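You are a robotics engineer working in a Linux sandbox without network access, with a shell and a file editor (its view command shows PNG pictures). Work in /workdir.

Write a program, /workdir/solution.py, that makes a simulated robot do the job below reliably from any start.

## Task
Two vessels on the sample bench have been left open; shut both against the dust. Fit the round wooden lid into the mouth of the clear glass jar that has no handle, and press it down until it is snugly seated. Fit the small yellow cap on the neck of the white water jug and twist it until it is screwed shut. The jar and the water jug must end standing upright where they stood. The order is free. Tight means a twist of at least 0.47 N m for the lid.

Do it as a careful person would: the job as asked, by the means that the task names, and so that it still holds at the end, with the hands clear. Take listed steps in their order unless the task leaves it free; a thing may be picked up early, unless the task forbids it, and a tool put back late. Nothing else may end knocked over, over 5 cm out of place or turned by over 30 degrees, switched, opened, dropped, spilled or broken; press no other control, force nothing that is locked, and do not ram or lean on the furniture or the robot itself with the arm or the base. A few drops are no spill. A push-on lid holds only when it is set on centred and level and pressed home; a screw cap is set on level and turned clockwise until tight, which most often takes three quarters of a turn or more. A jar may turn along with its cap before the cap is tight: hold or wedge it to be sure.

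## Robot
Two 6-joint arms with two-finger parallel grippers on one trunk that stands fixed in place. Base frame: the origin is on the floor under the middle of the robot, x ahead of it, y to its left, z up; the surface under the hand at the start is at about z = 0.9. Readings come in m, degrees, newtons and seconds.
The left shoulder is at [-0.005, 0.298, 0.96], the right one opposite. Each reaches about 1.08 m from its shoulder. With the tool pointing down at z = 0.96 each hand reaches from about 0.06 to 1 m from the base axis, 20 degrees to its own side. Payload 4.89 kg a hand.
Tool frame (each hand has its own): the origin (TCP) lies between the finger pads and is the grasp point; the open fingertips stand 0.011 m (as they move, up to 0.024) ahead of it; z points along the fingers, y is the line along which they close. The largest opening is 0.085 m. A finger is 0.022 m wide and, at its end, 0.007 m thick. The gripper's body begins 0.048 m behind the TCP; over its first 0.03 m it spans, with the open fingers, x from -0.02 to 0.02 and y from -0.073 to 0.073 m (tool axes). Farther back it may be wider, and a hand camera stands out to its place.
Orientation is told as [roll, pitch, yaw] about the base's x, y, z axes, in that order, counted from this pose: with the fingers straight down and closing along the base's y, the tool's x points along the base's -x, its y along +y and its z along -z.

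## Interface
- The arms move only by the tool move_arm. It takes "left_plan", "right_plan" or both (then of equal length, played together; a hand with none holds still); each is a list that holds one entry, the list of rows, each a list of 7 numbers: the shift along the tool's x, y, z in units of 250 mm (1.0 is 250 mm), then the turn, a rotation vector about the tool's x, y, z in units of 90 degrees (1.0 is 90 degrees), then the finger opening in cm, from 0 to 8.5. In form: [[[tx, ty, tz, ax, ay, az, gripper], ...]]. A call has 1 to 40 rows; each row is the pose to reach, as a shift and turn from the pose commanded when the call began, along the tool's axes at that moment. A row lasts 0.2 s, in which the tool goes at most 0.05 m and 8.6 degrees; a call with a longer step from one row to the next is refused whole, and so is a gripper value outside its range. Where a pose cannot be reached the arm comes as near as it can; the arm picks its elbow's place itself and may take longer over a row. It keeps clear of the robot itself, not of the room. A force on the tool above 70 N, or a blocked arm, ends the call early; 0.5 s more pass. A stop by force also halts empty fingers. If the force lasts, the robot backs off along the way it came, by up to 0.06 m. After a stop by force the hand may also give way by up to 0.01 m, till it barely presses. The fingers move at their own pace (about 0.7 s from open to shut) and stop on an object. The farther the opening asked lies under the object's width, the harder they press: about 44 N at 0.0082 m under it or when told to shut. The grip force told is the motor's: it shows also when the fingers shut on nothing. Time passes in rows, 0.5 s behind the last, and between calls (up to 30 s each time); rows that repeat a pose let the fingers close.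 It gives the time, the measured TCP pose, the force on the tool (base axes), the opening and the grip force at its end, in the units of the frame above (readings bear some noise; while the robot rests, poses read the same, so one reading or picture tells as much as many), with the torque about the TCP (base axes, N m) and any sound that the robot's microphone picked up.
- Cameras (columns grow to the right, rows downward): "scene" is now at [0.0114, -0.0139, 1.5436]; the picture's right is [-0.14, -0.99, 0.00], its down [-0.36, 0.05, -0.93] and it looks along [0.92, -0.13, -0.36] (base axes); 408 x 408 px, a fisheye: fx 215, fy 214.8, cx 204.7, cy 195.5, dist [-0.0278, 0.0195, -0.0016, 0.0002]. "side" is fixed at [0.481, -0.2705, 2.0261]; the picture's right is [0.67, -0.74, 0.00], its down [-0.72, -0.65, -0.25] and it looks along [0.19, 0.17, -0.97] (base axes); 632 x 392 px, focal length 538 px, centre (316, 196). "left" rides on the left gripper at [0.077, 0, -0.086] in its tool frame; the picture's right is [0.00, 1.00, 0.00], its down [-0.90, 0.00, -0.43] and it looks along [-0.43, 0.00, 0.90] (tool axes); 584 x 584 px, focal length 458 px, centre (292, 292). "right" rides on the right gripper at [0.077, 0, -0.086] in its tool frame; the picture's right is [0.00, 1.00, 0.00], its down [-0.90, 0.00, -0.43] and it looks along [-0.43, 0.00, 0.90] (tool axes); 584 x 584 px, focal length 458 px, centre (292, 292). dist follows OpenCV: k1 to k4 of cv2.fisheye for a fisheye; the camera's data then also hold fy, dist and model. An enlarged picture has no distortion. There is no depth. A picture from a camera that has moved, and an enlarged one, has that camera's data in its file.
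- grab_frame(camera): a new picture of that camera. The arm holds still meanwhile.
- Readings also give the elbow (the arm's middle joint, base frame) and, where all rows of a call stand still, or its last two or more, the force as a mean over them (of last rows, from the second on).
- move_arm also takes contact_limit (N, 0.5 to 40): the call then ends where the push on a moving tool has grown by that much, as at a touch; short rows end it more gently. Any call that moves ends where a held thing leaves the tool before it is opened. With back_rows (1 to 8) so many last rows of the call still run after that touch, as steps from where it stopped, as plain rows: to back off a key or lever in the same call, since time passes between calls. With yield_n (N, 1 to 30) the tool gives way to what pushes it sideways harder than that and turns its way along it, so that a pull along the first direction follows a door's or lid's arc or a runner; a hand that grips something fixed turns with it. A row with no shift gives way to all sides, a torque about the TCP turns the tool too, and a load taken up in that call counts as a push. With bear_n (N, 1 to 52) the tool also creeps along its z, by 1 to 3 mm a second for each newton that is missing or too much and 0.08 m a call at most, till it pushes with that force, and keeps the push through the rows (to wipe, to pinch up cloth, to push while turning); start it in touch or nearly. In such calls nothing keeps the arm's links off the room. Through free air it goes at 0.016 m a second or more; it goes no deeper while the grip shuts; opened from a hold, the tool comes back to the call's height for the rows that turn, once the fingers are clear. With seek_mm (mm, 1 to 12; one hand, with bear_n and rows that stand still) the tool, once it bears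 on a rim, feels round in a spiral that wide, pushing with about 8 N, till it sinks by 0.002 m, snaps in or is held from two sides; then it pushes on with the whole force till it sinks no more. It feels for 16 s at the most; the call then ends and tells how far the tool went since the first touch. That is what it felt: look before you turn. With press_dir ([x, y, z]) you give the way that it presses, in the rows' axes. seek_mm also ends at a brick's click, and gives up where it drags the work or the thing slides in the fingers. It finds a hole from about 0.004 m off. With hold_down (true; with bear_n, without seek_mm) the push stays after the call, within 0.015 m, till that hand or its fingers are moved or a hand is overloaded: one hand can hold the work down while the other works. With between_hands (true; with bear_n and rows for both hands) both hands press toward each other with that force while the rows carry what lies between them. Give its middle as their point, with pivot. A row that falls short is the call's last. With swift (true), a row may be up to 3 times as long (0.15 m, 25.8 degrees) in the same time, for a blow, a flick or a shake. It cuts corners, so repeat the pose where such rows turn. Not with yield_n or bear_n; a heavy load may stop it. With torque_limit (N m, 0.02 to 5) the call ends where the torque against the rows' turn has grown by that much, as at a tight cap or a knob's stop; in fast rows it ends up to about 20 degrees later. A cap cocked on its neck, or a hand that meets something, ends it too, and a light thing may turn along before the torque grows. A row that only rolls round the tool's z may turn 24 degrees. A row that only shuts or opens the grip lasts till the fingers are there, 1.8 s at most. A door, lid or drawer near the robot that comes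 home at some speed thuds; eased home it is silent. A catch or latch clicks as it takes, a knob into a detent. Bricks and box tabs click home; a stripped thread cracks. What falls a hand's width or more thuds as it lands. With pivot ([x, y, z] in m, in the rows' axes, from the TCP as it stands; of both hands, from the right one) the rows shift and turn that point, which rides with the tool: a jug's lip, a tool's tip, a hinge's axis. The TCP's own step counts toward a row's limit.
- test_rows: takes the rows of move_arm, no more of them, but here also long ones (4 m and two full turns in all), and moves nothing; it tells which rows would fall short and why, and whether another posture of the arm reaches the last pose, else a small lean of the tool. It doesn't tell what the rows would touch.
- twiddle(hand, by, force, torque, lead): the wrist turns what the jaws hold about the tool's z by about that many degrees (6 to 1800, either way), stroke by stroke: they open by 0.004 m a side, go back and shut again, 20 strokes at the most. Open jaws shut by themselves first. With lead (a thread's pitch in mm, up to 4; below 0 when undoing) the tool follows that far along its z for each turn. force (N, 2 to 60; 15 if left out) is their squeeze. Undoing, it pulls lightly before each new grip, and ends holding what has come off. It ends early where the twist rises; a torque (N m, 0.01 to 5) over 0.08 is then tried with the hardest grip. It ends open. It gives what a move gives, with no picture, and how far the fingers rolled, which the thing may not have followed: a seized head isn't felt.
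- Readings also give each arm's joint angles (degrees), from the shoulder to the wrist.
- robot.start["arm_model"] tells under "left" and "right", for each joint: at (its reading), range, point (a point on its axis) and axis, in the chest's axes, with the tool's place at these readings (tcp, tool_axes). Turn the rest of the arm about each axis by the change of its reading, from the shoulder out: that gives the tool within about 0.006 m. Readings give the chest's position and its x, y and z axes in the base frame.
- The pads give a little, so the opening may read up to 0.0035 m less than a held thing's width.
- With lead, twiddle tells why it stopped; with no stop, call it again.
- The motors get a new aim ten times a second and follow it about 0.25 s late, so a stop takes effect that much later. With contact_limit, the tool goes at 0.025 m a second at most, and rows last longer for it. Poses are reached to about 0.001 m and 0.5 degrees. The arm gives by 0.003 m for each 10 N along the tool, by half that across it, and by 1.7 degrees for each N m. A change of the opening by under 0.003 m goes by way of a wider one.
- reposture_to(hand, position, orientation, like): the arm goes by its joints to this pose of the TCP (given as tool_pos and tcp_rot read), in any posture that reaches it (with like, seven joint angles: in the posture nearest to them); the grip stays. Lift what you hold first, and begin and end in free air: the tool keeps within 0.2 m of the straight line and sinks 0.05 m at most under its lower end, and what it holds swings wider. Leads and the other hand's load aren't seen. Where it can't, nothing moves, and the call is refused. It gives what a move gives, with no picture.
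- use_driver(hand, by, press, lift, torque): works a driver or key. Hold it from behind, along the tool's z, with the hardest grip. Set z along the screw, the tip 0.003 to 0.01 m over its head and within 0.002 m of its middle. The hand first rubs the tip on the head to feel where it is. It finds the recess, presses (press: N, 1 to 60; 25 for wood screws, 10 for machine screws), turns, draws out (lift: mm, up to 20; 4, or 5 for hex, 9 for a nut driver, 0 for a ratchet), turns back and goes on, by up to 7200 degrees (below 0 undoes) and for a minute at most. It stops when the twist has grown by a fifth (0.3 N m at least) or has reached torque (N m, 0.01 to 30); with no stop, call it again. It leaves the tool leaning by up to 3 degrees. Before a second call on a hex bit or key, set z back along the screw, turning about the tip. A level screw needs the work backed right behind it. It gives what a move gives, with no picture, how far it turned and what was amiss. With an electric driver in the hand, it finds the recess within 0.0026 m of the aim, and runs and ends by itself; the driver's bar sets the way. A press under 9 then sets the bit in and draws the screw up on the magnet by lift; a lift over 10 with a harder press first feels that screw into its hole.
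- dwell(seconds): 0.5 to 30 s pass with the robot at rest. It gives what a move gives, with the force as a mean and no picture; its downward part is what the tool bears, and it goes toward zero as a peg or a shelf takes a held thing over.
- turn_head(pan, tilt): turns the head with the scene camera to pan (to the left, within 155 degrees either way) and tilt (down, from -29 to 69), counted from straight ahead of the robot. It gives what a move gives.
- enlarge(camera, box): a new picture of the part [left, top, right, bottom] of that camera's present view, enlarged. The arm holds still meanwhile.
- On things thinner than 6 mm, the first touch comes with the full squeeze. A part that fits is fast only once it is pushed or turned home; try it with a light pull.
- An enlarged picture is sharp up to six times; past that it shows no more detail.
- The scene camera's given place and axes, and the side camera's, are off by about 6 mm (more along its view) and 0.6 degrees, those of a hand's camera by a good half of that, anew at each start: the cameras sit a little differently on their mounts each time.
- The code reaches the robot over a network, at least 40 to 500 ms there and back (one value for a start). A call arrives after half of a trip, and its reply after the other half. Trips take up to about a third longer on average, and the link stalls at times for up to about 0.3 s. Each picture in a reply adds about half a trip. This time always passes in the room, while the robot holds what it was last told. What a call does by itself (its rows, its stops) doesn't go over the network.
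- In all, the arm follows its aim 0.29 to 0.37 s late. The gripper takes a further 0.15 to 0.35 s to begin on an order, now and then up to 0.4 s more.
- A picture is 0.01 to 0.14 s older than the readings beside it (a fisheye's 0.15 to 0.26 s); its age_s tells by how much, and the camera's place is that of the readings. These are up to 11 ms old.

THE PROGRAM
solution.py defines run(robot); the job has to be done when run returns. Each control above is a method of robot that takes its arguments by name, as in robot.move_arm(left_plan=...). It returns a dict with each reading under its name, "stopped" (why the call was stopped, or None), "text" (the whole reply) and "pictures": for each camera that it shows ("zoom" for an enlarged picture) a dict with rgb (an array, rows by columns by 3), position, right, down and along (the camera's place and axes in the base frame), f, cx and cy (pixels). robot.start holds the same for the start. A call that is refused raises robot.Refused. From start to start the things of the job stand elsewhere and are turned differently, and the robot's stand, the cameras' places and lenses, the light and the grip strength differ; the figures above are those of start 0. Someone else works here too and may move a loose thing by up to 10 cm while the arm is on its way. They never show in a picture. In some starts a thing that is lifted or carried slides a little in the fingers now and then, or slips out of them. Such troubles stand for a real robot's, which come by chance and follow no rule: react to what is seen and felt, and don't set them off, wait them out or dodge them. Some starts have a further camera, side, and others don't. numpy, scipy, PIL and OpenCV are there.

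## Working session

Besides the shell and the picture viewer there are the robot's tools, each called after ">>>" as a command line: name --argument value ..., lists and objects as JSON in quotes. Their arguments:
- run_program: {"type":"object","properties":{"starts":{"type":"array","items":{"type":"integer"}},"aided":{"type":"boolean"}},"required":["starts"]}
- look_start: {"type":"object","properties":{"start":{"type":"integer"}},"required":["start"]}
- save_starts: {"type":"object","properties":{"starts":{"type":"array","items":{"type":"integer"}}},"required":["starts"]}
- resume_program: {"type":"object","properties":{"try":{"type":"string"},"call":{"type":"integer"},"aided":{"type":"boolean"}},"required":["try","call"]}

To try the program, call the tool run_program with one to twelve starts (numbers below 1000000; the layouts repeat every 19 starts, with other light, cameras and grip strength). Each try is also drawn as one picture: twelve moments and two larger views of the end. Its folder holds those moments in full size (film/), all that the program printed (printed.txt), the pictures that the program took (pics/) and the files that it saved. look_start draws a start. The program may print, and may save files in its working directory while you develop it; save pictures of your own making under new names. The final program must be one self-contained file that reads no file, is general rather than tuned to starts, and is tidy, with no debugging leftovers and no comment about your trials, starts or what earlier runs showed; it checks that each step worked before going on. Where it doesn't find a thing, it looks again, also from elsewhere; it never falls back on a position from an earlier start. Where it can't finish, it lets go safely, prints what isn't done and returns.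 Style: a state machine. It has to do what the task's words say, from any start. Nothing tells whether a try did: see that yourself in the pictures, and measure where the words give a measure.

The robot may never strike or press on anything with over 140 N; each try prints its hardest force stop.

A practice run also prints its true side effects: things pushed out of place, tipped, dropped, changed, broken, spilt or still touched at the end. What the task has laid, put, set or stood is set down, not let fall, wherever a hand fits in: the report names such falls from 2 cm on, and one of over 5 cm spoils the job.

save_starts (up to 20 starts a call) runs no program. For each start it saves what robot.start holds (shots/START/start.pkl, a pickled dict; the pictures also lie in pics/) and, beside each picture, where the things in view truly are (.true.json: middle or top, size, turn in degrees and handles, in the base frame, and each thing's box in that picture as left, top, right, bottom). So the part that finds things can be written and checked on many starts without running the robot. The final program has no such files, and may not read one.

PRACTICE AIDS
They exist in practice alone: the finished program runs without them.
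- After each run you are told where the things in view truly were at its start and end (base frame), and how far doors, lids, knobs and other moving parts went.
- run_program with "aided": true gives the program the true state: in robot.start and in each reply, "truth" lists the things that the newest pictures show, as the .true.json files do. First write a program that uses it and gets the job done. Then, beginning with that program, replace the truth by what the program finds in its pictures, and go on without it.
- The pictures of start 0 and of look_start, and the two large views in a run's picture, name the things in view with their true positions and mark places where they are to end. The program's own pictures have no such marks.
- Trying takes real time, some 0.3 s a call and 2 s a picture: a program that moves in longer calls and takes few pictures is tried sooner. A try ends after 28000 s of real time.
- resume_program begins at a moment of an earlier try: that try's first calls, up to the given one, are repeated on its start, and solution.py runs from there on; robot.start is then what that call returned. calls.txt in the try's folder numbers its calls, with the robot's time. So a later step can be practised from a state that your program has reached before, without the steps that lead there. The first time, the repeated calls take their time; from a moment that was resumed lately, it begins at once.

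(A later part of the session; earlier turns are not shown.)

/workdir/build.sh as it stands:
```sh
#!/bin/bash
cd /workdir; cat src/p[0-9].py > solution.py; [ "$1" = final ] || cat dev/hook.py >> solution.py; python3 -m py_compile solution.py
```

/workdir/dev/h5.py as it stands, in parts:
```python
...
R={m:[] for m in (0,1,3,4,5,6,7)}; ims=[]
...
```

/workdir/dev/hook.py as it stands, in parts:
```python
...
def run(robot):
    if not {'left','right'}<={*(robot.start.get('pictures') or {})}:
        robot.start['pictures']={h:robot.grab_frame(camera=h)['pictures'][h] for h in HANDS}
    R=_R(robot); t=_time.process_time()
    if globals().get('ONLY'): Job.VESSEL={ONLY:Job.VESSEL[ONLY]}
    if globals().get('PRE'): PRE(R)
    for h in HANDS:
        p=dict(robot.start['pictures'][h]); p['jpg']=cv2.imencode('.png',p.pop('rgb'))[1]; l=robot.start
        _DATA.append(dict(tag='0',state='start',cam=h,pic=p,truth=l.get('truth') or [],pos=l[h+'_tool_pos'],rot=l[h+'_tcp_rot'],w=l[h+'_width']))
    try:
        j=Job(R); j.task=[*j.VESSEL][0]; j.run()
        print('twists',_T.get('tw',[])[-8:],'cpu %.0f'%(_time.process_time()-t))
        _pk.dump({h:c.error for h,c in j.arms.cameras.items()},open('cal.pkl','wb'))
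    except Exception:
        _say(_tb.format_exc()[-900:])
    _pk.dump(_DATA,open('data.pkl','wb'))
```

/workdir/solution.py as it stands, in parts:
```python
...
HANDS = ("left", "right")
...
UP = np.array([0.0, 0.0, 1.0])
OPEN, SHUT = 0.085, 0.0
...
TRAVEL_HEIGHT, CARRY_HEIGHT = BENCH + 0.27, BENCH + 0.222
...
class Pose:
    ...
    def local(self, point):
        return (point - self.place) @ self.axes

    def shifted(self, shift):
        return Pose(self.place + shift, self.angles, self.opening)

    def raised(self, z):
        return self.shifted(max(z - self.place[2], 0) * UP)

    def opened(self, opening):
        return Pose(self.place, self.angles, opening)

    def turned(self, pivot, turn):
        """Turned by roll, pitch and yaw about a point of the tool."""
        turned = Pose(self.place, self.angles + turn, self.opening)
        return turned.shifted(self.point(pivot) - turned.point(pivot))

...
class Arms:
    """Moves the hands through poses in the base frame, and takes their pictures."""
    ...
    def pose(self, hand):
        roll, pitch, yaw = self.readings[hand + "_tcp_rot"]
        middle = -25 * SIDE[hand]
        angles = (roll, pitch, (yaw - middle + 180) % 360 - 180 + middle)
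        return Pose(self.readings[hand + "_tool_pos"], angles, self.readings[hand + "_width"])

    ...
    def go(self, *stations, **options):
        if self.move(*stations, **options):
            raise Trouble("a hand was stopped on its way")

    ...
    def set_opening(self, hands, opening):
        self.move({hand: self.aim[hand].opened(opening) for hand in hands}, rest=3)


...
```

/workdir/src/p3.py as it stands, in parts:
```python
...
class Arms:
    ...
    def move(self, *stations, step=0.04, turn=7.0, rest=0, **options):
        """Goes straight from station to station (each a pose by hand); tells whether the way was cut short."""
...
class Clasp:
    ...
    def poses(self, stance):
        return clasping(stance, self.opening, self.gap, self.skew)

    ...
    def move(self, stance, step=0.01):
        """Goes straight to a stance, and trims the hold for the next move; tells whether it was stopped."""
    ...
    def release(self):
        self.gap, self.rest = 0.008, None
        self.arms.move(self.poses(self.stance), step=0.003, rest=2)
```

>>> run_program --starts '[71,72,73,74,75,78]' --aided true

```text
start 71: the program ran to its end; ended at 325 s after 142 calls; force stops 0; side effects: none; picture: runs/048_start71/film.png
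truly, at the start (base frame, m): sample jar middle [0.438, -0.007, 0.982], turned 67.0 degrees; deionised water jug middle [0.898, -0.27, 0.999], turned 42.0 degrees; lid middle [0.49, -0.2, 0.911], turned 90.0 degrees; lid middle [0.53, 0.16, 0.913], turned 90.0 degrees; sponge middle [0.49, 0.3, 0.916]; measuring jug middle [0.53, -0.491, 0.972], turned -70.0 degrees
truly, at the end (base frame, m): sample jar middle [0.438, -0.007, 0.982], turned 66.0 degrees; deionised water jug middle [0.898, -0.269, 0.999], turned 38.0 degrees; measuring jug middle [0.53, -0.491, 0.972], turned -70.0 degrees; sponge middle [0.49, 0.3, 0.916]; lid middle [0.438, -0.008, 1.068], turned 78.0 degrees
truly, parts that move: sample scale tare button slides from 0 (shut) to 2 (open) mm: -0 at the start, -0 to -0 on the way, -0 at the end; spray bottle trigger turns from 0 (shut) to 20 (open) degrees: -0 at the start, -0 to -0 on the way, -0 at the end; left sample bench drawer slides from 0 (shut) to 415 (open) mm: 0 at the start, 0 to 0 on the way, 0 at the end; right sample bench drawer slides from 0 (shut) to 415 (open) mm: 0 at the start, 0 to 0 on the way, 0 at the end
survey#0 find_things#9 judge_lid#14 reach_for_lid#14 grasp_lid#18 hover_lid#28 seat_lid#34 release_lid#43    #44 heard: snap
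   #44 stopped in row 6 (right hand): the held thing left the tool; the commanded pose is now the measured one
press_lid#45 (top -0.4)
judge_cap#56 reach_for_cap#57 grasp_cap#59 hover_cap#66 set_cap#70 (seek)
run_cap_down#74 tighten_cap#109 (top -1.8)
   #125 stopped in row 4 (right hand): the held thing left the tool; the commanded pose is now the measured one

AGAIN its twist came to only 0.46 N m
tighten_cap#126 (top -1.9)
   #140 stopped in row 6 (right hand): the held thing left the tool; the commanded pose is now the measured one
retire#141 The jar is shut.
The jug is shut.
twists [0.46, 0.44, -0.01, -0.04, -0.04, -0.04, 0.55, 0.67] cpu 22

start 72: the program ran to its end; ended at 277 s after 126 calls; force stops 0; side effects: none; picture: runs/048_start72/film.png
truly, at the start (base frame, m): sample jar middle [0.479, -0.012, 0.982], turned -13.0 degrees; deionised water jug middle [0.82, -0.3, 0.999], turned -91.0 degrees; measuring jug middle [0.53, -0.451, 0.972], turned -70.0 degrees; lid middle [0.53, 0.16, 0.913], turned 90.0 degrees; lid middle [0.49, -0.2, 0.911], turned 90.0 degrees; sponge middle [0.49, 0.3, 0.916]
truly, at the end (base frame, m): sample jar middle [0.479, -0.012, 0.982], turned -13.0 degrees; deionised water jug middle [0.82, -0.301, 0.999], turned -94.0 degrees; measuring jug middle [0.53, -0.451, 0.972], turned -70.0 degrees; sponge middle [0.49, 0.3, 0.916]; lid middle [0.479, -0.012, 1.067], turned 91.0 degrees
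truly, parts that move: sample scale tare button slides from 0 (shut) to 2 (open) mm: -0 at the start, -0 to -0 on the way, -0 at the end; left sample bench drawer slides from 0 (shut) to 415 (open) mm: 0 at the start, 0 to 0 on the way, 0 at the end; right sample bench drawer slides from 0 (shut) to 415 (open) mm: 0 at the start, 0 to 0 on the way, 0 at the end
survey#0 find_things#9 judge_lid#14 reach_for_lid#14 grasp_lid#18 hover_lid#28 seat_lid#34 release_lid#44    #45 heard: snap
   #45 stopped in row 5 (right hand): the held thing left the tool; the commanded pose is now the measured one
   #46 heard: pop
press_lid#46 (top -0.6)
   #52 heard: snap
judge_cap#57 reach_for_cap#58 grasp_cap#60 hover_cap#67 set_cap#71 (seek)
run_cap_down#75 tighten_cap#110 (top -2.2)
   #124 stopped in row 6 (right hand): the held thing left the tool; the commanded pose is now the measured one
retire#125 The jar is shut.
The jug is shut.
twists [-0.02, -0.07, -0.21, -0.25, 0.47, 0.68] cpu 23

start 73: the program ran to its end; ended at 347 s after 140 calls; force stops 0; side effects: none; picture: runs/048_start73/film.png
truly, at the start (base frame, m): sample jar middle [0.548, 0.027, 0.982], turned -52.0 degrees; deionised water jug middle [0.828, -0.25, 0.999], turned -127.0 degrees; lid middle [0.53, 0.21, 0.913], turned 90.0 degrees; sponge middle [0.49, 0.35, 0.916]; measuring jug middle [0.53, -0.418, 0.972], turned -70.0 degrees; lid middle [0.49, -0.15, 0.911], turned 90.0 degrees; sample scale tare button middle [0.666, 0.36, 0.964], slid to -0.0 (shut 0.0, open 0.002); rubber stamp middle [0.73, 0.083, 0.939], turned -90.0 degrees
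truly, at the end (base frame, m): sample jar middle [0.548, 0.027, 0.982], turned -52.0 degrees; deionised water jug middle [0.828, -0.25, 0.999], turned -129.0 degrees; measuring jug middle [0.53, -0.418, 0.972], turned -70.0 degrees; sponge middle [0.49, 0.35, 0.916]; sample scale tare button middle [0.666, 0.36, 0.964], slid to -0.0 (shut 0.0, open 0.002); lid middle [0.548, 0.027, 1.067], turned 89.0 degrees
truly, parts that move: sample scale tare button slides from 0 (shut) to 2 (open) mm: -0 at the start, -0 to -0 on the way, -0 at the end; left sample bench drawer slides from 0 (shut) to 415 (open) mm: 0 at the start, 0 to 0 on the way, 0 at the end; right sample bench drawer slides from 0 (shut) to 415 (open) mm: 0 at the start, 0 to 0 on the way, 0 at the end
survey#0 find_things#9 judge_lid#14 reach_for_lid#14 grasp_lid#18 hover_lid#27 seat_lid#33 release_lid#42    #43 stopped in row 6 (left hand): the held thing left the tool; the commanded pose is now the measured one
press_lid#44 (top -0.5)
   #50 heard: snap
judge_cap#55 reach_for_cap#56 grasp_cap#58 hover_cap#65 set_cap#69 (seek)
run_cap_down#73 tighten_cap#109 (top -2.1)
   #124 stopped in row 5 (right hand): the held thing left the tool; the commanded pose is now the measured one

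AGAIN its twist came to only 0.51 N m
tighten_cap#125 (top -2.0)
   #138 stopped in row 5 (right hand): the held thing left the tool; the commanded pose is now the measured one
retire#139 The jar is shut.
The jug is shut.
twists [-0.06, 0.51, 0.49, 0.02, -0.05, -0.08, -0.25, 0.75] cpu 22

start 74: the program ran to its end; ended at 273 s after 127 calls; force stops 0; side effects: none; picture: runs/048_start74/film.png
truly, at the start (base frame, m): sample jar middle [0.494, 0.049, 0.982], turned -61.0 degrees; deionised water jug middle [0.778, -0.177, 0.999], turned -100.0 degrees; measuring jug middle [0.48, -0.336, 0.972], turned -70.0 degrees; lid middle [0.48, 0.21, 0.913], turned 90.0 degrees; lid middle [0.44, -0.15, 0.911], turned 90.0 degrees; sponge middle [0.44, 0.35, 0.916]; sample scale tare button middle [0.616, 0.36, 0.964], slid to -0.0 (shut 0.0, open 0.002); rubber stamp middle [0.68, 0.165, 0.939], turned -90.0 degrees; ink pad middle [0.66, 0.025, 0.908], turned -90.0 degrees; spray bottle trigger middle [0.88, 0.187, 1.125], turned to -0.0 degrees (shut 0.0, open 20.0)
truly, at the end (base frame, m): sample jar middle [0.494, 0.049, 0.982], turned -61.0 degrees; deionised water jug middle [0.778, -0.177, 0.999], turned -101.0 degrees; measuring jug middle [0.48, -0.336, 0.972], turned -70.0 degrees; sponge middle [0.44, 0.35, 0.916]; lid middle [0.494, 0.049, 1.068], turned 164.0 degrees
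truly, parts that move: sample scale tare button slides from 0 (shut) to 2 (open) mm: -0 at the start, -0 to -0 on the way, -0 at the end; spray bottle trigger turns from 0 (shut) to 20 (open) degrees: -0 at the start, -0 to -0 on the way, -0 at the end; left sample bench drawer slides from 0 (shut) to 415 (open) mm: 0 at the start, 0 to 0 on the way, 0 at the end; right sample bench drawer slides from 0 (shut) to 415 (open) mm: 0 at the start, 0 to 0 on the way, 0 at the end
survey#0 find_things#9 judge_lid#14 reach_for_lid#14 grasp_lid#18 hover_lid#28 seat_lid#35 release_lid#45    #46 heard: snap
   #46 stopped in row 5 (right hand): the held thing left the tool; the commanded pose is now the measured one
press_lid#47 (top -0.5)
judge_cap#58 reach_for_cap#59 grasp_cap#61 hover_cap#68 set_cap#72 run_cap_down#75 tighten_cap#110 (top -2.0)
   #125 stopped in row 5 (right hand): the held thing left the tool; the commanded pose is now the measured one
retire#126 The jar is shut.
The jug is shut.
twists [-0.01, -0.07, -0.3, -0.26, 0.44, 0.63] cpu 23

start 75: the program ran to its end; ended at 318 s after 143 calls; force stops 0; side effects: none; picture: runs/048_start75/film.png
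truly, at the start (base frame, m): sample jar middle [0.425, 0.024, 0.982], turned -165.0 degrees; deionised water jug middle [0.77, -0.303, 0.999], turned -115.0 degrees; measuring jug middle [0.48, -0.326, 0.972], turned -70.0 degrees; lid middle [0.44, -0.15, 0.911], turned 90.0 degrees; lid middle [0.48, 0.21, 0.913], turned 90.0 degrees; sponge middle [0.44, 0.35, 0.916]
truly, at the end (base frame, m): sample jar middle [0.425, 0.024, 0.982], turned -165.0 degrees; deionised water jug middle [0.767, -0.301, 0.999], turned -114.0 degrees; measuring jug middle [0.48, -0.326, 0.972], turned -70.0 degrees; sponge middle [0.44, 0.35, 0.916]; lid middle [0.425, 0.024, 1.068], turned 90.0 degrees; lid middle [0.767, -0.301, 1.091], turned -128.0 degrees
truly, parts that move: sample scale tare button slides from 0 (shut) to 2 (open) mm: -0 at the start, -0 to -0 on the way, -0 at the end; spray bottle trigger turns from 0 (shut) to 20 (open) degrees: -0 at the start, -0 to -0 on the way, -0 at the end; bottom left reference sample cabinet drawer slides from 0 (shut) to 125 (open) mm: 0 at the start, 0 to 0 on the way, 0 at the end; left sample bench drawer slides from 0 (shut) to 415 (open) mm: 0 at the start, 0 to 0 on the way, 0 at the end; right sample bench drawer slides from 0 (shut) to 415 (open) mm: 0 at the start, 0 to 0 on the way, 0 at the end; analyser hood turns from 0 (shut) to 95 (open) degrees: -0 at the start, -0 to -0 on the way, -0 at the end
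survey#0 find_things#9 judge_lid#14 reach_for_lid#14 grasp_lid#18 hover_lid#28 seat_lid#34 release_lid#44    #45 heard: snap
   #45 stopped in row 5 (left hand): the held thing left the tool; the commanded pose is now the measured one
press_lid#46 (top -0.3)
judge_cap#57 reach_for_cap#58 grasp_cap#60 hover_cap#67 set_cap#71 (seek)
run_cap_down#75 tighten_cap#111 (top -2.1)
   #127 stopped in row 5 (right hand): the held thing left the tool; the commanded pose is now the measured one

AGAIN its twist came to only 0.48 N m
tighten_cap#128 (top -2.0)
   #141 stopped in row 5 (right hand): the held thing left the tool; the commanded pose is now the measured one
retire#142 The jar is shut.
The jug is shut.
twists [0.47, 0.48, 0.44, -0.01, -0.1, -0.21, -0.01, 0.64] cpu 23

start 78: the program ran to its end; ended at 340 s after 134 calls; force stops 0; side effects: none; picture: runs/048_start78/film.png
truly, at the start (base frame, m): sample jar middle [0.533, 0.007, 0.982], turned 80.0 degrees; deionised water jug middle [0.821, -0.095, 0.999], turned -164.0 degrees; lid middle [0.58, 0.21, 0.913], turned 90.0 degrees; lid middle [0.54, -0.15, 0.911], turned 90.0 degrees; sponge middle [0.54, 0.35, 0.916]; measuring jug middle [0.58, -0.308, 0.972], turned -70.0 degrees
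truly, at the end (base frame, m): sample jar middle [0.594, -0.049, 0.982], turned 77.0 degrees; deionised water jug middle [0.821, -0.095, 0.999], turned -166.0 degrees; measuring jug middle [0.58, -0.308, 0.972], turned -70.0 degrees; sponge middle [0.54, 0.35, 0.916]; lid middle [0.595, -0.049, 1.068], turned 94.0 degrees
truly, parts that move: sample scale tare button slides from 0 (shut) to 2 (open) mm: -0 at the start, -0 to -0 on the way, -0 at the end; spray bottle trigger turns from 0 (shut) to 20 (open) degrees: -0 at the start, -0 to -0 on the way, -0 at the end; left sample bench drawer slides from 0 (shut) to 415 (open) mm: 0 at the start, 0 to 0 on the way, 0 at the end; right sample bench drawer slides from 0 (shut) to 415 (open) mm: 0 at the start, 0 to 0 on the way, 0 at the end
survey#0 find_things#9 judge_lid#14 reach_for_lid#14 grasp_lid#18 hover_lid#28 
AGAIN the jar kept moving
hover_lid#35 seat_lid#41 release_lid#50    #51 heard: snap
   #51 stopped in row 5 (left hand): the held thing left the tool; the commanded pose is now the measured one
press_lid#52 (top -0.3)
judge_cap#63 reach_for_cap#64 grasp_cap#66 hover_cap#73 set_cap#77 (seek)
run_cap_down#81 tighten_cap#116 (top -2.0)
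   #132 stopped in row 4 (right hand): the held thing left the tool; the commanded pose is now the measured one
retire#133 The jar is shut.
The jug is shut.
twists [-0.03, -0.05, -0.01, -0.06, 0.44, 0.6, 0.64] cpu 24
```

```bash
cd /workdir; ls runs/048_start72; grep -n -A40 "== seat_lid" runs/048_start72/log.txt | cut -c1-260 | head -60
```

```text
cal.pkl
calls.txt
data.pkl
film
film.png
log.txt
pics
printed.txt
solution.py
63:== seat_lid #34
64-  #35 t84 L [0.5361, -0.0026, 1.1059] [0.1, -10.9, -170.3] F[19.2, 2.9, 0.5] T[0.07, -0.28, -0.18] w0.0524 g4.5 R [0.4253, -0.0218, 1.1014] [0.1, -11.0, 10.7] F[-18.1, -3.6, 0.5] T[-0.1, 0.33, 0.28] w0.0511 g3.0 
65-   clasp [ 0.4788 -0.0122  1.084  10.      0.      0.    ] sq 18.9 sh -0.0 gap -8.5 skew 0.1
66-  #36 t86 L [0.5339, -0.002, 1.1029] [0.1, -10.9, -170.2] F[21.3, 2.8, 0.8] T[0.01, -0.36, -0.16] w0.0524 g4.9 R [0.4233, -0.0217, 1.1] [0.1, -10.9, 10.8] F[-20.0, -2.9, 0.3] T[-0.02, 0.35, 0.24] w0.0511 g3.6 
67-   clasp [ 0.4769 -0.0122  1.0825 10.      0.      0.    ] sq 20.8 sh -0.8 gap -8.3 skew -0.0
68-  #37 t87 L [0.5337, -0.0018, 1.1011] [0.1, -10.9, -170.2] F[21.0, 2.8, 0.5] T[0.03, -0.37, -0.13] w0.0524 g5.2 R [0.423, -0.0208, 1.098] [0.1, -10.9, 10.8] F[-22.3, -2.4, -0.6] T[-0.06, 0.38, 0.26] w0.0511 g3.1 
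69-   clasp [ 0.4769 -0.0122  1.081  10.      0.      0.    ] sq 21.8 sh -1.2 gap -7.8 skew -0.2
70-  #38 t89 L [0.5335, -0.0026, 1.0997] [0.1, -11.1, -170.3] F[17.8, 2.7, 0.7] T[0.06, -0.23, -0.2] w0.0524 g5.4 R [0.4229, -0.0222, 1.0965] [0.1, -11.1, 10.7] F[-17.6, -2.7, 0.1] T[-0.02, 0.3, 0.24] w0.0511 g3.3 
71-   clasp [ 0.4769 -0.0122  1.0795 10.      0.      0.    ] sq 17.9 sh -0.4 gap -8.4 skew -0.3
72-  #39 t90 L [0.5332, -0.0032, 1.0981] [0.1, -10.8, -170.4] F[21.2, 3.7, 0.9] T[0.08, -0.35, -0.22] w0.0524 g4.9 R [0.4228, -0.0222, 1.095] [0.1, -10.9, 10.7] F[-20.5, -3.8, -0.5] T[-0.04, 0.4, 0.19] w0.0511 g2.7 
73-   clasp [ 0.4769 -0.0122  1.078  10.      0.      0.    ] sq 21.2 sh 0.1 gap -8.1 skew -0.3
74-  #40 t92 L [0.5336, -0.0025, 1.0964] [0.1, -10.9, -170.5] F[18.5, 4.6, 1.0] T[0.04, -0.31, -0.31] w0.0524 g5.3 R [0.4225, -0.0214, 1.0933] [0.1, -11.0, 10.5] F[-18.1, -4.9, 0.0] T[-0.02, 0.31, 0.15] w0.0511 g3.4 
75-   clasp [ 0.4769 -0.0122  1.0765 10.      0.      0.    ] sq 18.8 sh 1.5 gap -8.4 skew -0.0
76-  #41 t94 L [0.5336, -0.0023, 1.0958] [0.1, -10.8, -170.3] F[21.0, 4.1, 0.1] T[0.06, -0.28, -0.24] w0.0524 g5.1 R [0.4229, -0.0213, 1.0923] [0.1, -11.0, 10.7] F[-20.2, -3.8, -0.4] T[-0.04, 0.35, 0.21] w0.0511 g2.8 
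77-   clasp [ 0.4769 -0.0122  1.075  10.      0.      0.    ] sq 21.0 sh 0.3 gap -8.1 skew 0.0
78-  #42 t95 L [0.5334, -0.0027, 1.0937] [0.1, -10.9, -170.2] F[19.5, 3.3, 1.4] T[0.08, -0.31, -0.17] w0.0524 g5.6 R [0.4225, -0.0222, 1.0906] [0.0, -11.0, 10.7] F[-18.1, -1.8, -0.9] T[-0.03, 0.35, 0.26] w0.0511 g2.6 
79-   clasp [ 0.4769 -0.0122  1.0735 10.      0.      0.    ] sq 19.0 sh -0.8 gap -8.4 skew -0.1
80-  #43 t97 L [0.5332, -0.0027, 1.092] [0.1, -10.9, -170.3] F[20.2, 3.2, -0.3] T[0.08, -0.32, -0.22] w0.0524 g5.3 R [0.4221, -0.022, 1.0903] [0.1, -11.1, 10.7] F[-19.8, -2.7, 1.2] T[-0.09, 0.31, 0.22] w0.0511 g3.3 
81-   clasp [ 0.4769 -0.0122  1.072  10.      0.      0.    ] sq 20.2 sh -0.6 gap -8.3 skew -0.2
82-  #44 t98 L [0.5335, -0.0025, 1.0913] [0.1, -10.9, -170.3] F[20.1, 2.3, 3.9] T[0.03, -0.32, -0.22] w0.0524 g5.1 R [0.4228, -0.0219, 1.0898] [0.1, -11.3, 10.7] F[-18.6, -4.5, 5.1] T[-0.05, 0.29, 0.17] w0.0511 g3.5 
83-   clasp [ 0.4769 -0.0122  1.0705 10.      0.      0.    ] sq 19.6 sh -0.0 gap -8.4 skew -0.2
84-== release_lid #44
85-  #45 t100 L [0.5352, -0.0032, 1.0896] [0.0, -11.8, -170.1] F[1.1, 0.0, -0.7] T[-0.01, -0.01, -0.03] w0.0504 g0.1 R [0.4194, -0.0232, 1.0888] [0.1, -12.0, 10.2] F[0.1, 0.2, -0.8] T[0.03, 0.0, -0.01] w0.0506 g0.2 ['heard: snap', 'stopped in row 5 (right hand
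86-   #45 heard: snap
87-   #45 stopped in row 5 (right hand): the held thing left the tool; the commanded pose is now the measured one
88-  #46 t101 L [0.5339, -0.0033, 1.1693] [0.0, -11.8, -170.1] F[-0.8, -0.2, 0.1] T[-0.01, -0.02, 0.01] w0.0504 g0.1 R [0.4199, -0.0234, 1.1699] [0.1, -12.0, 10.2] F[0.8, -0.2, -0.4] T[0.05, -0.03, -0.03] w0.0506 g0.1 ['heard: pop']
89-   #46 heard: pop
90-== press_lid #46
91-  #47 t104 R [0.3604, -0.3584, 1.2402] [0.4, 0.1, -0.1] F[-0.7, -0.3, 0.2] T[0.02, 0.0, 0.03] w0.0855 g0.0 
92-  #48 t109 L [0.4796, -0.0133, 1.1701] [0.0, -0.1, -45.9] F[-0.3, 0.4, -0.3] T[-0.02, 0.03, -0.03] w0.0001 g24.4 
93-  #49 look left jar [0.479, -0.012, 0.982] y-13.0 t0 jug [0.82, -0.3, 0.999] y-91.0 t0 lid [0.479, -0.012, 1.068] y91.0 t0 cap [0.49, -0.2, 0.911] y90.0 t0
94-   search lid_colour 1.064 [ 0.4776 -0.0127] 0.90
95-   search lid_colour 1.064 [ 0.4776 -0.0127] 0.90
96-   spot jar moved 1.0 err [-1.1 -0.5]
97-  #50 t112 L [0.4789, -0.0118, 1.1211] [-0.1, -0.1, -46.0] F[-0.7, -0.7, 0.2] T[0.0, -0.02, 0.02] w0.0001 g24.7 
98-  #51 t115 L [0.4785, -0.0119, 1.1047] [0.0, -0.1, -46.0] F[0.4, 0.1, 0.8] T[-0.02, 0.0, 0.02] w0.0001 g21.0 ['stopped in row 14 (left hand): the force on the tool changed by as much as was asked; the commanded pose now l']
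99-(top -0.6)
100-  #52 t117 L [0.4788, -0.0119, 1.1035] [0.0, -0.2, -46.0] F[-0.5, 0.5, 13.5] T[0.06, 0.11, 0.03] w0.0001 g20.7 ['heard: snap']
101-   #52 heard: snap
102-  #53 t119 L [0.4788, -0.0119, 1.1034] [0.2, -0.4, -46.0] F[-3.4, 2.6, 35.6] T[0.24, 0.22, -0.01] w0.0001 g20.8 
103-  #54 t120 L [0.4787, -0.0118, 1.1034] [0.2, -0.5, -46.0] F[-0.2, -1.6, 33.2] T[0.16, 0.21, -0.02] w0.0001 g21.2 
```

View /workdir/runs/048_start72/film.png

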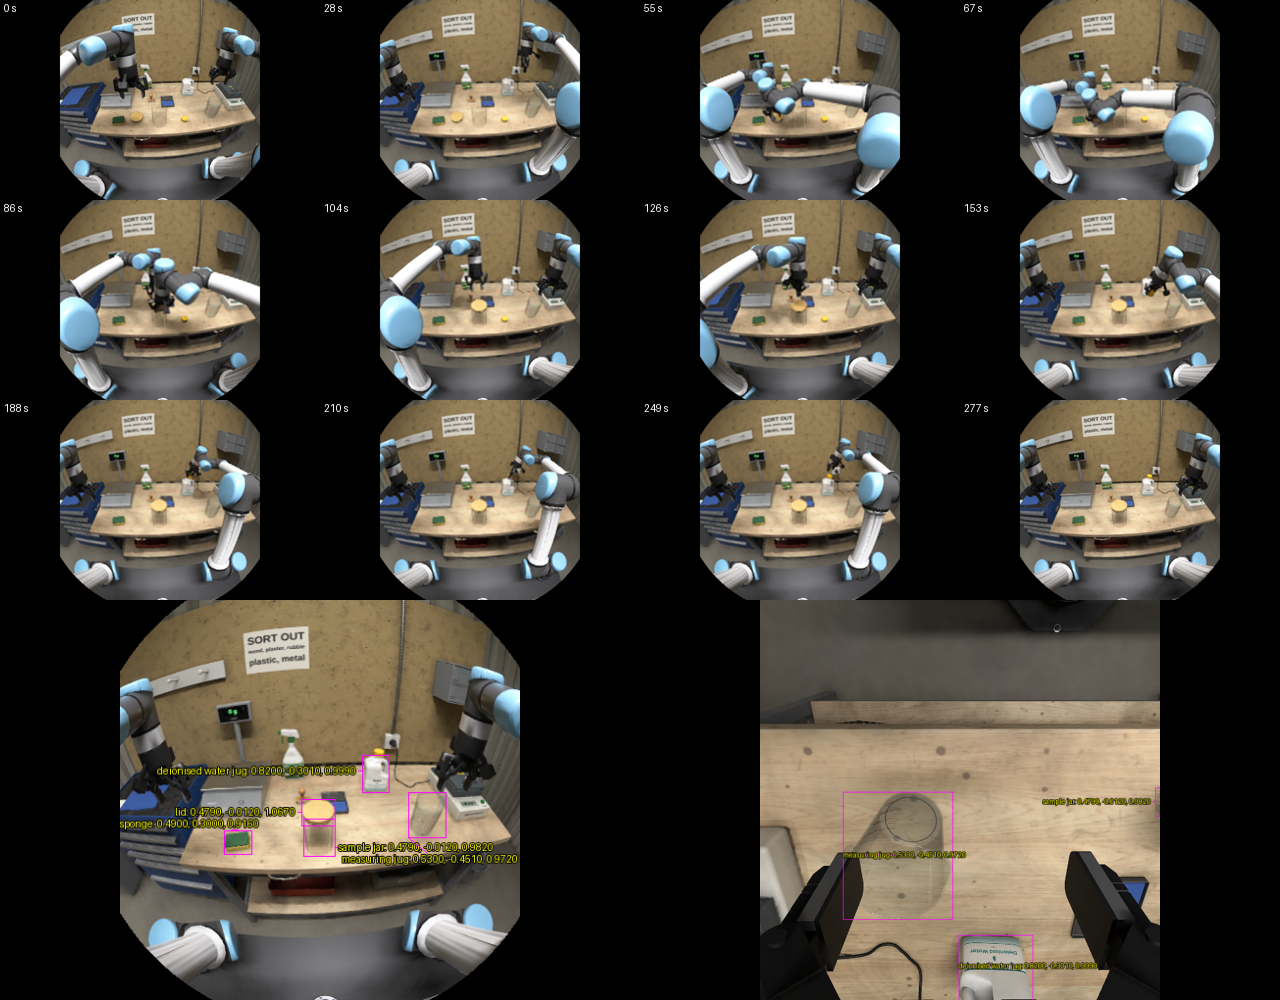

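```bash
cd /workdir; python3 - <<'E'
p='src/p3.py'; s=open(p).read()
s=s.replace("""        self.gap, self.rest = 0.008, None
        self.arms.move(self.poses(self.stance), step=0.003, rest=2)
""","""        \"\"\"Draws the hands apart; the stop that comes as the lid leaves them is passed over.\"\"\"
        self.gap, self.rest = 0.008, None
        for _ in range(2):
            if not self.arms.move(self.poses(self.stance), step=0.003, rest=2):
                return
""")
open(p,'w').write(s)
E
./build.sh; grep -A28 "== grasp_cap" runs/048_start72/log.txt | cut -c1-150
```

```text
== grasp_cap #60
  #61 t135 R [0.4848, -0.2021, 1.1685] [0.1, -21.7, 20.1] F[0.1, 0.9, 0.5] T[-0.06, 0.01, -0.01] w0.0625 g0.1 
  #62 t143 R [0.484, -0.1994, 0.976] [-0.1, -22.1, 20.2] F[0.1, 0.0, 0.0] T[-0.01, 0.0, -0.01] w0.0625 g0.1 
  #63 look right jar [0.479, -0.012, 0.982] y-13.0 t0 jug [0.82, -0.3, 0.999] y-91.0 t0 cap [0.49, -0.2, 0.911] y90.0 t0 lid [0.479, -0.012, 1.067] y9
   search yellow 0.900 [ 0.4894 -0.2003] 0.91
   search yellow 0.900 [ 0.4894 -0.2003] 0.91
  #64 t145 R [0.4843, -0.2012, 0.9539] [-0.1, -22.1, 19.7] F[-0.4, 0.3, -0.1] T[0.01, 0.01, 0.01] w0.0625 g0.0 
  #65 t148 R [0.4855, -0.2034, 0.9273] [-0.1, -22.0, 20.2] F[-1.1, -0.2, -0.6] T[-0.01, 0.02, -0.03] w0.0625 g0.1 
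  #66 t150 R [0.4855, -0.2035, 0.9273] [-0.1, -22.0, 20.2] F[-0.1, 0.5, 0.1] T[0.0, 0.04, -0.02] w0.0473 g30.6 
  #67 look right jar [0.479, -0.012, 0.982] y-13.0 t0 jug [0.82, -0.3, 0.999] y-91.0 t0 cap [0.491, -0.202, 0.911] y90.0 t0 lid [0.479, -0.012, 1.067]
   grip [ 5.1976  0.     27.3415] 22.0 [ 6.1473  0.     27.8479 22.6567]
== hover_cap #67
  #68 t153 R [0.4858, -0.2035, 1.1694] [-0.1, -22.0, 20.2] F[0.0, 0.6, -0.1] T[0.02, -0.01, 0.0] w0.0473 g30.7 
  #69 look right jar [0.479, -0.012, 0.982] y-13.0 t0 jug [0.82, -0.3, 0.999] y-91.0 t0 cap [0.491, -0.202, 1.153] y90.0 t0 lid [0.479, -0.012, 1.067]
   follow [ 5.1976  0.     27.3415] 22.0 err [-0.094   0.3278  0.1024]
  #70 t156 R [0.8144, -0.3029, 1.17] [0.1, -22.2, 8.7] F[-0.4, -0.8, 0.1] T[-0.01, -0.02, 0.01] w0.0473 g30.6 
  #71 look right jar [0.479, -0.012, 0.982] y-13.0 t0 jug [0.82, -0.3, 0.999] y-91.0 t0 cap [0.82, -0.302, 1.153] y81.0 t0 lid [0.479, -0.012, 1.067] 
   follow [ 5.1976  0.     27.3415] 22.0 err [-0.1524 -0.0181  0.7215]
   search hollow 1.086 [ 0.818 -0.299] 0.82
   search hollow 1.086 [ 0.818 -0.299] 0.82
== set_cap #71
  #72 t158 R [0.8137, -0.3019, 1.1324] [0.1, -22.2, 8.8] F[-0.3, 1.1, -1.3] T[0.02, -0.01, -0.03] w0.0473 g30.9 
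  #73 t161 R [0.8134, -0.3018, 1.1254] [0.1, -22.1, 8.7] F[-0.4, -0.8, 0.4] T[0.01, -0.02, 0.01] w0.0473 g30.3 ['stopped in row 9 (right hand): the fo
  #74 t167 R [0.815, -0.3015, 1.1098] [-0.1, -21.8, 8.9] F[-0.4, 0.2, 0.9] T[0.16, 0.02, -0.01] w0.0473 g30.0 ['the right tool went since the first to
(seek)
  #75 t169 R [0.815, -0.3015, 1.1098] [0.0, -21.8, 8.9] F[0.1, -0.5, 0.0] T[0.0, 0.0, 0.0] w0.0623 g0.2 
== run_cap_down #75
  #76 t171 R [0.8147, -0.3013, 1.1484] [0.0, -21.8, 8.9] F[-0.7, 0.8, -0.1] T[0.01, 0.02, 0.0] w0.0623 g0.0 
  #77 t173 R [0.818, -0.3052, 1.1482] [-0.3, -21.8, 64.0] F[0.1, -0.4, -0.8] T[0.04, -0.03, 0.0] w0.0623 g0.0 
```

```bash
cd /workdir; ./build.sh; cat >> solution.py <<'E'
ONLY='cap'
def PRE(R):
    R.start=dict(R.start); r=R.move_arm(right_plan=[[[0,0,0,0,0,0,8.5]]*6]); pics=R.start['pictures']; R.start=dict(r); R.start['pictures']={h:R.grab_frame(camera=h)['pictures'][h] for h in HANDS}
E
```

```text
(no output)
```

>>> resume_program --try "runs/048_start72" --call 68 --aided true

```text
start 72: the program ran to its end; ended at 461 s after 136 calls; force stops 0; side effects: none; picture: runs/049_start72/film.png
truly, at the start (base frame, m): sample jar middle [0.479, -0.012, 0.982], turned -13.0 degrees; deionised water jug middle [0.82, -0.3, 0.999], turned -91.0 degrees; measuring jug middle [0.53, -0.451, 0.972], turned -70.0 degrees; lid middle [0.53, 0.16, 0.913], turned 90.0 degrees; lid middle [0.49, -0.2, 0.911], turned 90.0 degrees; sponge middle [0.49, 0.3, 0.916]
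truly, at the end (base frame, m): sample jar middle [0.479, -0.012, 0.982], turned -13.0 degrees; deionised water jug middle [0.82, -0.299, 0.999], turned -93.0 degrees; measuring jug middle [0.53, -0.451, 0.972], turned -70.0 degrees; sponge middle [0.49, 0.3, 0.916]; lid middle [0.479, -0.012, 1.067], turned 91.0 degrees; sample scale tare button middle [0.666, 0.31, 0.964], slid to -0.0 (shut 0.0, open 0.002)
truly, parts that move: left sample bench drawer slides from 0 (shut) to 415 (open) mm: 0 at the start, 0 to 0 on the way, 0 at the end; right sample bench drawer slides from 0 (shut) to 415 (open) mm: 0 at the start, 0 to 0 on the way, 0 at the end; sample scale tare button slides from 0 (shut) to 2 (open) mm: -0 at the start, -0 to -0 on the way, -0 at the end
   #1 heard: thud
survey#3 find_things#12 judge_cap#17 reach_for_cap#18 grasp_cap#20 
AGAIN the cap could not be taken the right way up
park_cap#27    #28 heard: thud
   #29 stopped in row 1 (right hand): the held thing left the tool; the commanded pose is now the measured one
turn_cap_over#30 reach_for_cap#33 grasp_cap#35 
AGAIN the cap could not be taken the right way up
park_cap#42 turn_cap_over#46 reach_for_cap#63 grasp_cap#66 hover_cap#73 set_cap#77 run_cap_down#80 tighten_cap#116 (top -1.9)
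   #132 stopped in row 4 (right hand): the held thing left the tool; the commanded pose is now the measured one
retire#133 The jug is shut.
twists [-0.09, -0.09, -0.07, -0.23, 0.43, 0.59, 0.57] cpu 23
```

```bash
cd /workdir; sed -n '/== reach_for_cap #18/,/== hover_cap/p' runs/049_start72/log.txt | sed -E 's/jar \[[^]]*\] y[-0-9.]* t[0-9]* //; s/jug \[[^]]*\] y[-0-9.]* t[0-9]* //; s/lid \[[^]]*\] y[-0-9.]* t[0-9]* ?//' | cut -c1-170
```

```text
== reach_for_cap #18
  #19 t196 R [0.5365, -0.251, 1.1897] [0.1, 9.9, 19.7] F[-0.3, 0.1, 0.3] T[0.0, -0.04, 0.02] w0.0849 g0.0 
  #20 look right cap [0.526, -0.254, 0.911] y178.0 t180
   search yellow 0.900 [ 0.5263 -0.2533] 0.91
   search yellow 0.900 [ 0.5263 -0.2533] 0.91
   spot cap moved 0.6 err [1.3 0.9]
== grasp_cap #20
  #21 t200 R [0.5225, -0.2506, 1.1702] [0.0, -21.9, -15.1] F[-0.8, -0.2, -0.3] T[0.01, -0.01, 0.03] w0.0625 g0.1 
  #22 t208 R [0.5216, -0.2512, 0.9783] [-0.1, -21.8, -15.0] F[-0.6, 0.2, 0.0] T[-0.01, 0.0, 0.0] w0.0625 g0.1 
  #23 look right cap [0.526, -0.254, 0.911] y178.0 t180 
   search yellow 0.900 [ 0.5283 -0.2533] 0.87
   search yellow 0.900 [ 0.5283 -0.2533] 0.87
  #24 t210 R [0.5217, -0.2512, 0.9529] [-0.1, -21.8, -15.0] F[0.2, -0.5, 0.0] T[0.02, 0.02, 0.02] w0.0625 g0.0 
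  #25 t213 R [0.5223, -0.2522, 0.9277] [0.0, -22.3, -15.1] F[-0.5, 0.4, 0.1] T[0.02, 0.0, 0.0] w0.0625 g0.1 
  #26 t215 R [0.5222, -0.2522, 0.9277] [0.0, -22.3, -15.1] F[0.3, -0.5, -1.1] T[0.0, 0.01, 0.01] w0.0475 g30.6 
  #27 look right cap [0.526, -0.253, 0.911] y178.0 t180 
   grip [ 5.7743  0.     27.571 ] 22.3 [ 6.3674  0.     26.1676 23.5472]

AGAIN the cap could not be taken the right way up
== park_cap #27
  #28 t222 R [0.5218, -0.2247, 1.1443] [0.1, -22.4, 20.1] F[0.0, 0.0, 0.3] T[0.0, 0.01, 0.03] w0.0463 g0.0 ['heard: thud']
   #28 heard: thud
  #29 t223 R [0.5216, -0.2243, 1.1394] [0.1, -22.4, 20.1] F[-0.3, -0.3, 0.3] T[-0.02, 0.0, 0.02] w0.0001 g24.4 ['stopped in row 1 (right hand): the held thing left the to
   #29 stopped in row 1 (right hand): the held thing left the tool; the commanded pose is now the measured one
  #30 t225 R [0.5219, -0.2243, 1.1393] [0.1, -22.3, 20.1] F[0.2, 0.1, -0.4] T[0.02, -0.01, -0.01] w0.0621 g0.0 
== turn_cap_over #30
  #31 t226 R [0.5219, -0.2244, 1.1694] [0.1, -22.4, 20.1] F[-0.3, 0.1, 1.0] T[-0.02, 0.0, 0.0] w0.0621 g0.1 
  #32 t228 R [0.5382, -0.2189, 1.1902] [0.0, 10.0, 20.1] F[-0.7, -0.1, 0.0] T[-0.03, 0.01, 0.0] w0.0856 g0.0 
  #33 look right cap [0.551, -0.204, 0.911] y-127.0 t180
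   search yellow 0.900 [ 0.5353 -0.223 ] 0.05
   search yellow 0.900 [ 0.5523 -0.204 ] 0.90
   spot cap moved 32.1 err [1.9 0.1]
== reach_for_cap #33
  #34 t230 R [0.5626, -0.1982, 1.1905] [0.1, 10.1, 23.6] F[-1.1, -0.4, 0.1] T[0.03, -0.01, 0.0] w0.0856 g0.0 
  #35 look right cap [0.551, -0.204, 0.911] y-127.0 t180
   search yellow 0.900 [ 0.5516 -0.2047] 0.91
   search yellow 0.900 [ 0.5516 -0.2047] 0.91
   spot cap moved 0.6 err [ 1.5 -0.3]
== grasp_cap #35
  #36 t234 R [0.5472, -0.2067, 1.1691] [-0.1, -22.0, 19.9] F[-1.0, 0.0, -0.1] T[-0.01, 0.01, 0.01] w0.0617 g0.0 
  #37 t242 R [0.5469, -0.2092, 0.9777] [-0.1, -22.0, 19.9] F[-0.4, -0.3, -0.8] T[0.02, 0.0, -0.01] w0.0617 g0.1 
  #38 look right cap [0.551, -0.204, 0.911] y-127.0 t180 
   search yellow 0.900 [ 0.5523 -0.2033] 0.87
   search yellow 0.900 [ 0.5523 -0.2033] 0.87
  #39 t244 R [0.548, -0.2061, 0.9531] [-0.1, -22.1, 19.9] F[0.5, -0.5, 0.1] T[0.0, 0.01, 0.01] w0.0617 g0.1 
  #40 t247 R [0.5481, -0.2053, 0.9278] [-0.1, -22.0, 20.4] F[0.2, 0.1, -0.2] T[-0.01, 0.0, -0.02] w0.0617 g0.1 
  #41 t249 R [0.548, -0.2053, 0.9279] [-0.1, -22.0, 20.4] F[-0.3, 0.3, -0.4] T[0.02, -0.01, 0.01] w0.0474 g30.9 
  #42 look right cap [0.551, -0.204, 0.911] y-127.0 t180 
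   grip [ 6.2174 -0.     27.5802] 22.0 [ 7.2122  0.     26.0091 23.5427]

AGAIN the cap could not be taken the right way up
== park_cap #42
  #43 t254 R [0.5186, -0.2055, 1.1447] [0.3, -21.9, -0.2] F[0.1, 1.0, -0.5] T[-0.01, 0.05, 0.02] w0.0474 g30.6 
  #44 t263 R [0.5188, -0.2028, 0.9395] [0.3, -21.9, -0.1] F[-0.2, 0.1, 1.2] T[-0.03, -0.05, 0.03] w0.0474 g30.3 
  #45 t266 R [0.5182, -0.2046, 0.928] [-0.2, -21.9, 0.0] F[-0.3, -0.8, -0.2] T[0.03, 0.03, -0.01] w0.0474 g30.9 ['stopped in row 11 (right hand): the force on the tool ch
  #46 t268 R [0.5182, -0.2046, 0.928] [-0.2, -21.9, 0.0] F[-0.5, 0.0, 0.4] T[0.0, 0.01, -0.01] w0.0621 g0.1 
== turn_cap_over #46
  #47 t271 R [0.5155, -0.205, 1.1693] [-0.2, -21.9, 0.0] F[0.8, -0.1, 0.6] T[-0.01, 0.0, 0.0] w0.0621 g0.1 
  #48 t272 R [0.5343, -0.2051, 1.1899] [0.1, 9.7, 0.2] F[0.2, -1.1, -0.2] T[0.02, 0.01, -0.02] w0.0852 g0.0 
  #49 look right cap [0.521, -0.205, 0.911] y-148.0 t180
   search yellow 0.900 [ 0.5223 -0.2057] 0.91
   search yellow 0.900 [ 0.5223 -0.2057] 0.91
   spot cap moved 1.5 err [ 1.8 -0.8]
  #50 t275 R [0.5356, -0.2052, 1.1701] [0.1, 54.8, 0.2] F[0.3, 0.8, 0.8] T[0.01, 0.01, 0.02] w0.0625 g0.1 
  #51 t284 R [0.5339, -0.204, 0.956] [0.1, 54.9, 0.2] F[0.3, 0.0, -0.4] T[-0.02, 0.03, -0.03] w0.0625 g0.1 
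  #52 t287 R [0.534, -0.2063, 0.9223] [0.1, 54.9, 0.2] F[0.8, 0.7, -0.1] T[0.0, 0.04, 0.01] w0.0625 g0.1 
  #53 t289 R [0.534, -0.2063, 0.9225] [0.1, 55.0, 0.2] F[0.3, -0.9, -0.1] T[-0.01, -0.01, -0.03] w0.0474 g30.2 
  #54 t293 R [0.51, -0.2063, 0.9545] [0.0, -34.9, -0.3] F[-0.1, 0.8, 0.1] T[-0.01, 0.0, 0.01] w0.0474 g30.3 
  #55 t294 R [0.509, -0.205, 0.9491] [0.0, -34.8, -0.3] F[0.6, -0.2, -0.3] T[0.02, 0.0, 0.0] w0.0474 g30.7 
  #56 t296 R [0.5098, -0.2062, 0.9368] [0.0, -34.9, 0.2] F[-0.1, -0.9, 1.2] T[-0.02, -0.05, -0.02] w0.0474 g30.5 ['stopped in row 10 (right hand): the force on the tool c
  #57 t299 R [0.5097, -0.2062, 0.9368] [0.0, -34.9, 0.2] F[0.2, -0.8, 0.7] T[-0.06, 0.02, -0.02] w0.0623 g0.0 
  #58 t302 R [0.5394, -0.2051, 0.9326] [-0.2, 54.9, -0.3] F[-0.3, -0.3, 0.9] T[-0.01, -0.02, 0.05] w0.0623 g0.1 
  #59 t304 R [0.5395, -0.2052, 0.9328] [-0.2, 54.9, -0.3] F[0.3, 0.3, 0.9] T[0.0, 0.02, -0.03] w0.0468 g30.7 
  #60 t308 R [0.5134, -0.2068, 0.9459] [-0.1, -35.1, -0.1] F[-0.5, -0.3, 0.4] T[-0.01, -0.03, 0.03] w0.0468 g30.1 
  #61 t309 R [0.5144, -0.2059, 0.9386] [-0.1, -35.0, 0.0] F[-0.2, -0.3, 0.5] T[0.01, -0.01, 0.0] w0.0468 g30.4 
  #62 t311 R [0.5144, -0.206, 0.9298] [-0.1, -35.0, -0.1] F[0.7, -0.3, 0.7] T[0.05, 0.01, -0.02] w0.0468 g30.9 ['stopped in row 9 (right hand): the force on the tool chan
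  #63 t313 R [0.5144, -0.206, 0.9298] [-0.1, -35.0, 0.0] F[0.0, -0.8, 0.6] T[-0.03, -0.04, 0.01] w0.0621 g0.0 
== reach_for_cap #63
  #64 t316 R [0.5139, -0.2058, 1.1706] [-0.1, -35.0, -0.1] F[0.1, -0.2, -0.3] T[-0.01, -0.02, 0.02] w0.0621 g0.0 
  #65 t319 R [0.5337, -0.2016, 1.19] [0.1, 9.9, 25.1] F[-0.4, 0.3, -0.7] T[-0.03, -0.04, 0.0] w0.0852 g0.0 
  #66 look right cap [0.522, -0.206, 0.911] y-26.0 t0
   search yellow 0.900 [ 0.5226 -0.207 ] 0.91
   search yellow 0.900 [ 0.5226 -0.207 ] 0.91
   spot cap moved 0.8 err [ 0.9 -0.5]
== grasp_cap #66
  #67 t321 R [0.5188, -0.2084, 1.1699] [0.1, -21.9, 20.0] F[-0.5, 0.0, 1.0] T[-0.02, -0.02, -0.01] w0.0623 g0.1 
  #68 t330 R [0.5157, -0.2076, 0.9787] [0.1, -21.9, 20.1] F[-0.6, -0.7, -0.8] T[0.01, 0.03, 0.03] w0.0623 g0.0 
  #69 look right cap [0.522, -0.206, 0.911] y-26.0 t0 
   search yellow 0.900 [ 0.5217 -0.2063] 0.91
   search yellow 0.900 [ 0.5217 -0.2063] 0.91
  #70 t332 R [0.5168, -0.2077, 0.9533] [0.1, -21.9, 20.1] F[0.2, -0.2, -0.9] T[-0.07, 0.02, -0.03] w0.0623 g0.1 
  #71 t334 R [0.5182, -0.2088, 0.9265] [0.1, -21.8, 20.1] F[0.3, 0.3, -0.2] T[0.03, -0.02, 0.01] w0.0623 g0.1 
  #72 t336 R [0.5182, -0.2088, 0.9265] [0.1, -21.9, 20.1] F[-0.6, -0.4, 0.8] T[-0.02, 0.0, -0.02] w0.0471 g30.5 
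  #73 look right cap [0.523, -0.207, 0.911] y-27.0 t0 
   grip [ 5.034   0.     26.5382] 21.9 [ 5.8663  0.     26.7905 21.9465]
== hover_cap #73
```

```bash
cd /workdir; python3 - <<'E'
p='dev/hook.py'; s=open(p).read()
s=s.replace("""    if globals().get('PRE'): PRE(R)
""","""    if globals().get('PRE'):
        PRE(R); R.start=dict(R.last); R.start['pictures']={h:R.grab_frame(camera=h)['pictures'][h] for h in HANDS}
""")
open(p,'w').write(s)
E
cat > lg.sh <<'E'
#!/bin/bash
# lg.sh run from to [width]
sed -n "/$2/,/$3/p" /workdir/runs/$1/log.txt | sed -E 's/jar \[[^]]*\] y[-0-9.]* t[0-9]* //; s/ T\[[^]]*\]//g' | cut -c1-${4:-150}
E
chmod +x lg.sh
./build.sh; cat >> solution.py <<'E'
ONLY='cap'
def PRE(R):
    a=Arms(R); p=a.aim['right']=a.pose('right').opened(SHUT)
    m=p.local(np.array([0.491,-0.202,0.911])); q=p.turned(m,(0,80,0)).shifted(0.017*UP)
    a.go({'right':p.shifted(0.04*UP)},{'right':q.shifted(0.03*UP)},{'right':q}); a.set_opening(['right'],OPEN)
    a.go({'right':a.aim['right'].raised(TRAVEL_HEIGHT)})
E
```

```text
(no output)
```

>>> resume_program --try "runs/048_start72" --call 67 --aided true

```text
start 72: the program ran to its end; ended at 454 s after 135 calls; force stops 0; side effects: none; picture: runs/050_start72/film.png
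truly, at the start (base frame, m): sample jar middle [0.479, -0.012, 0.982], turned -13.0 degrees; deionised water jug middle [0.82, -0.3, 0.999], turned -91.0 degrees; measuring jug middle [0.53, -0.451, 0.972], turned -70.0 degrees; lid middle [0.53, 0.16, 0.913], turned 90.0 degrees; lid middle [0.49, -0.2, 0.911], turned 90.0 degrees; sponge middle [0.49, 0.3, 0.916]
truly, at the end (base frame, m): sample jar middle [0.479, -0.012, 0.982], turned -13.0 degrees; deionised water jug middle [0.82, -0.3, 0.999], turned -93.0 degrees; measuring jug middle [0.53, -0.451, 0.972], turned -70.0 degrees; sponge middle [0.49, 0.3, 0.916]; lid middle [0.479, -0.012, 1.067], turned 91.0 degrees; sample scale tare button middle [0.666, 0.31, 0.964], slid to -0.0 (shut 0.0, open 0.002)
truly, parts that move: left sample bench drawer slides from 0 (shut) to 415 (open) mm: 0 at the start, 0 to 0 on the way, 0 at the end; right sample bench drawer slides from 0 (shut) to 415 (open) mm: 0 at the start, 0 to 0 on the way, 0 at the end; sample scale tare button slides from 0 (shut) to 2 (open) mm: -0 at the start, -0 to -0 on the way, -0 at the end
survey#5 find_things#14 judge_cap#19 reach_for_cap#20 grasp_cap#22 
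AGAIN the cap could not be taken the right way up
park_cap#29    #31 heard: thud
   #31 stopped in row 3 (right hand): the held thing left the tool; the commanded pose is now the measured one
turn_cap_over#32 reach_for_cap#35 grasp_cap#37 
AGAIN the cap could not be taken the right way up
park_cap#44 turn_cap_over#47 reach_for_cap#64 grasp_cap#67 hover_cap#74 set_cap#78 run_cap_down#81 tighten_cap#116 (top -2.0)
   #131 stopped in row 4 (right hand): the held thing left the tool; the commanded pose is now the measured one
retire#132 The jug is shut.
twists [0.03, -0.03, -0.09, -0.11, 0.54, 0.64] cpu 24
```

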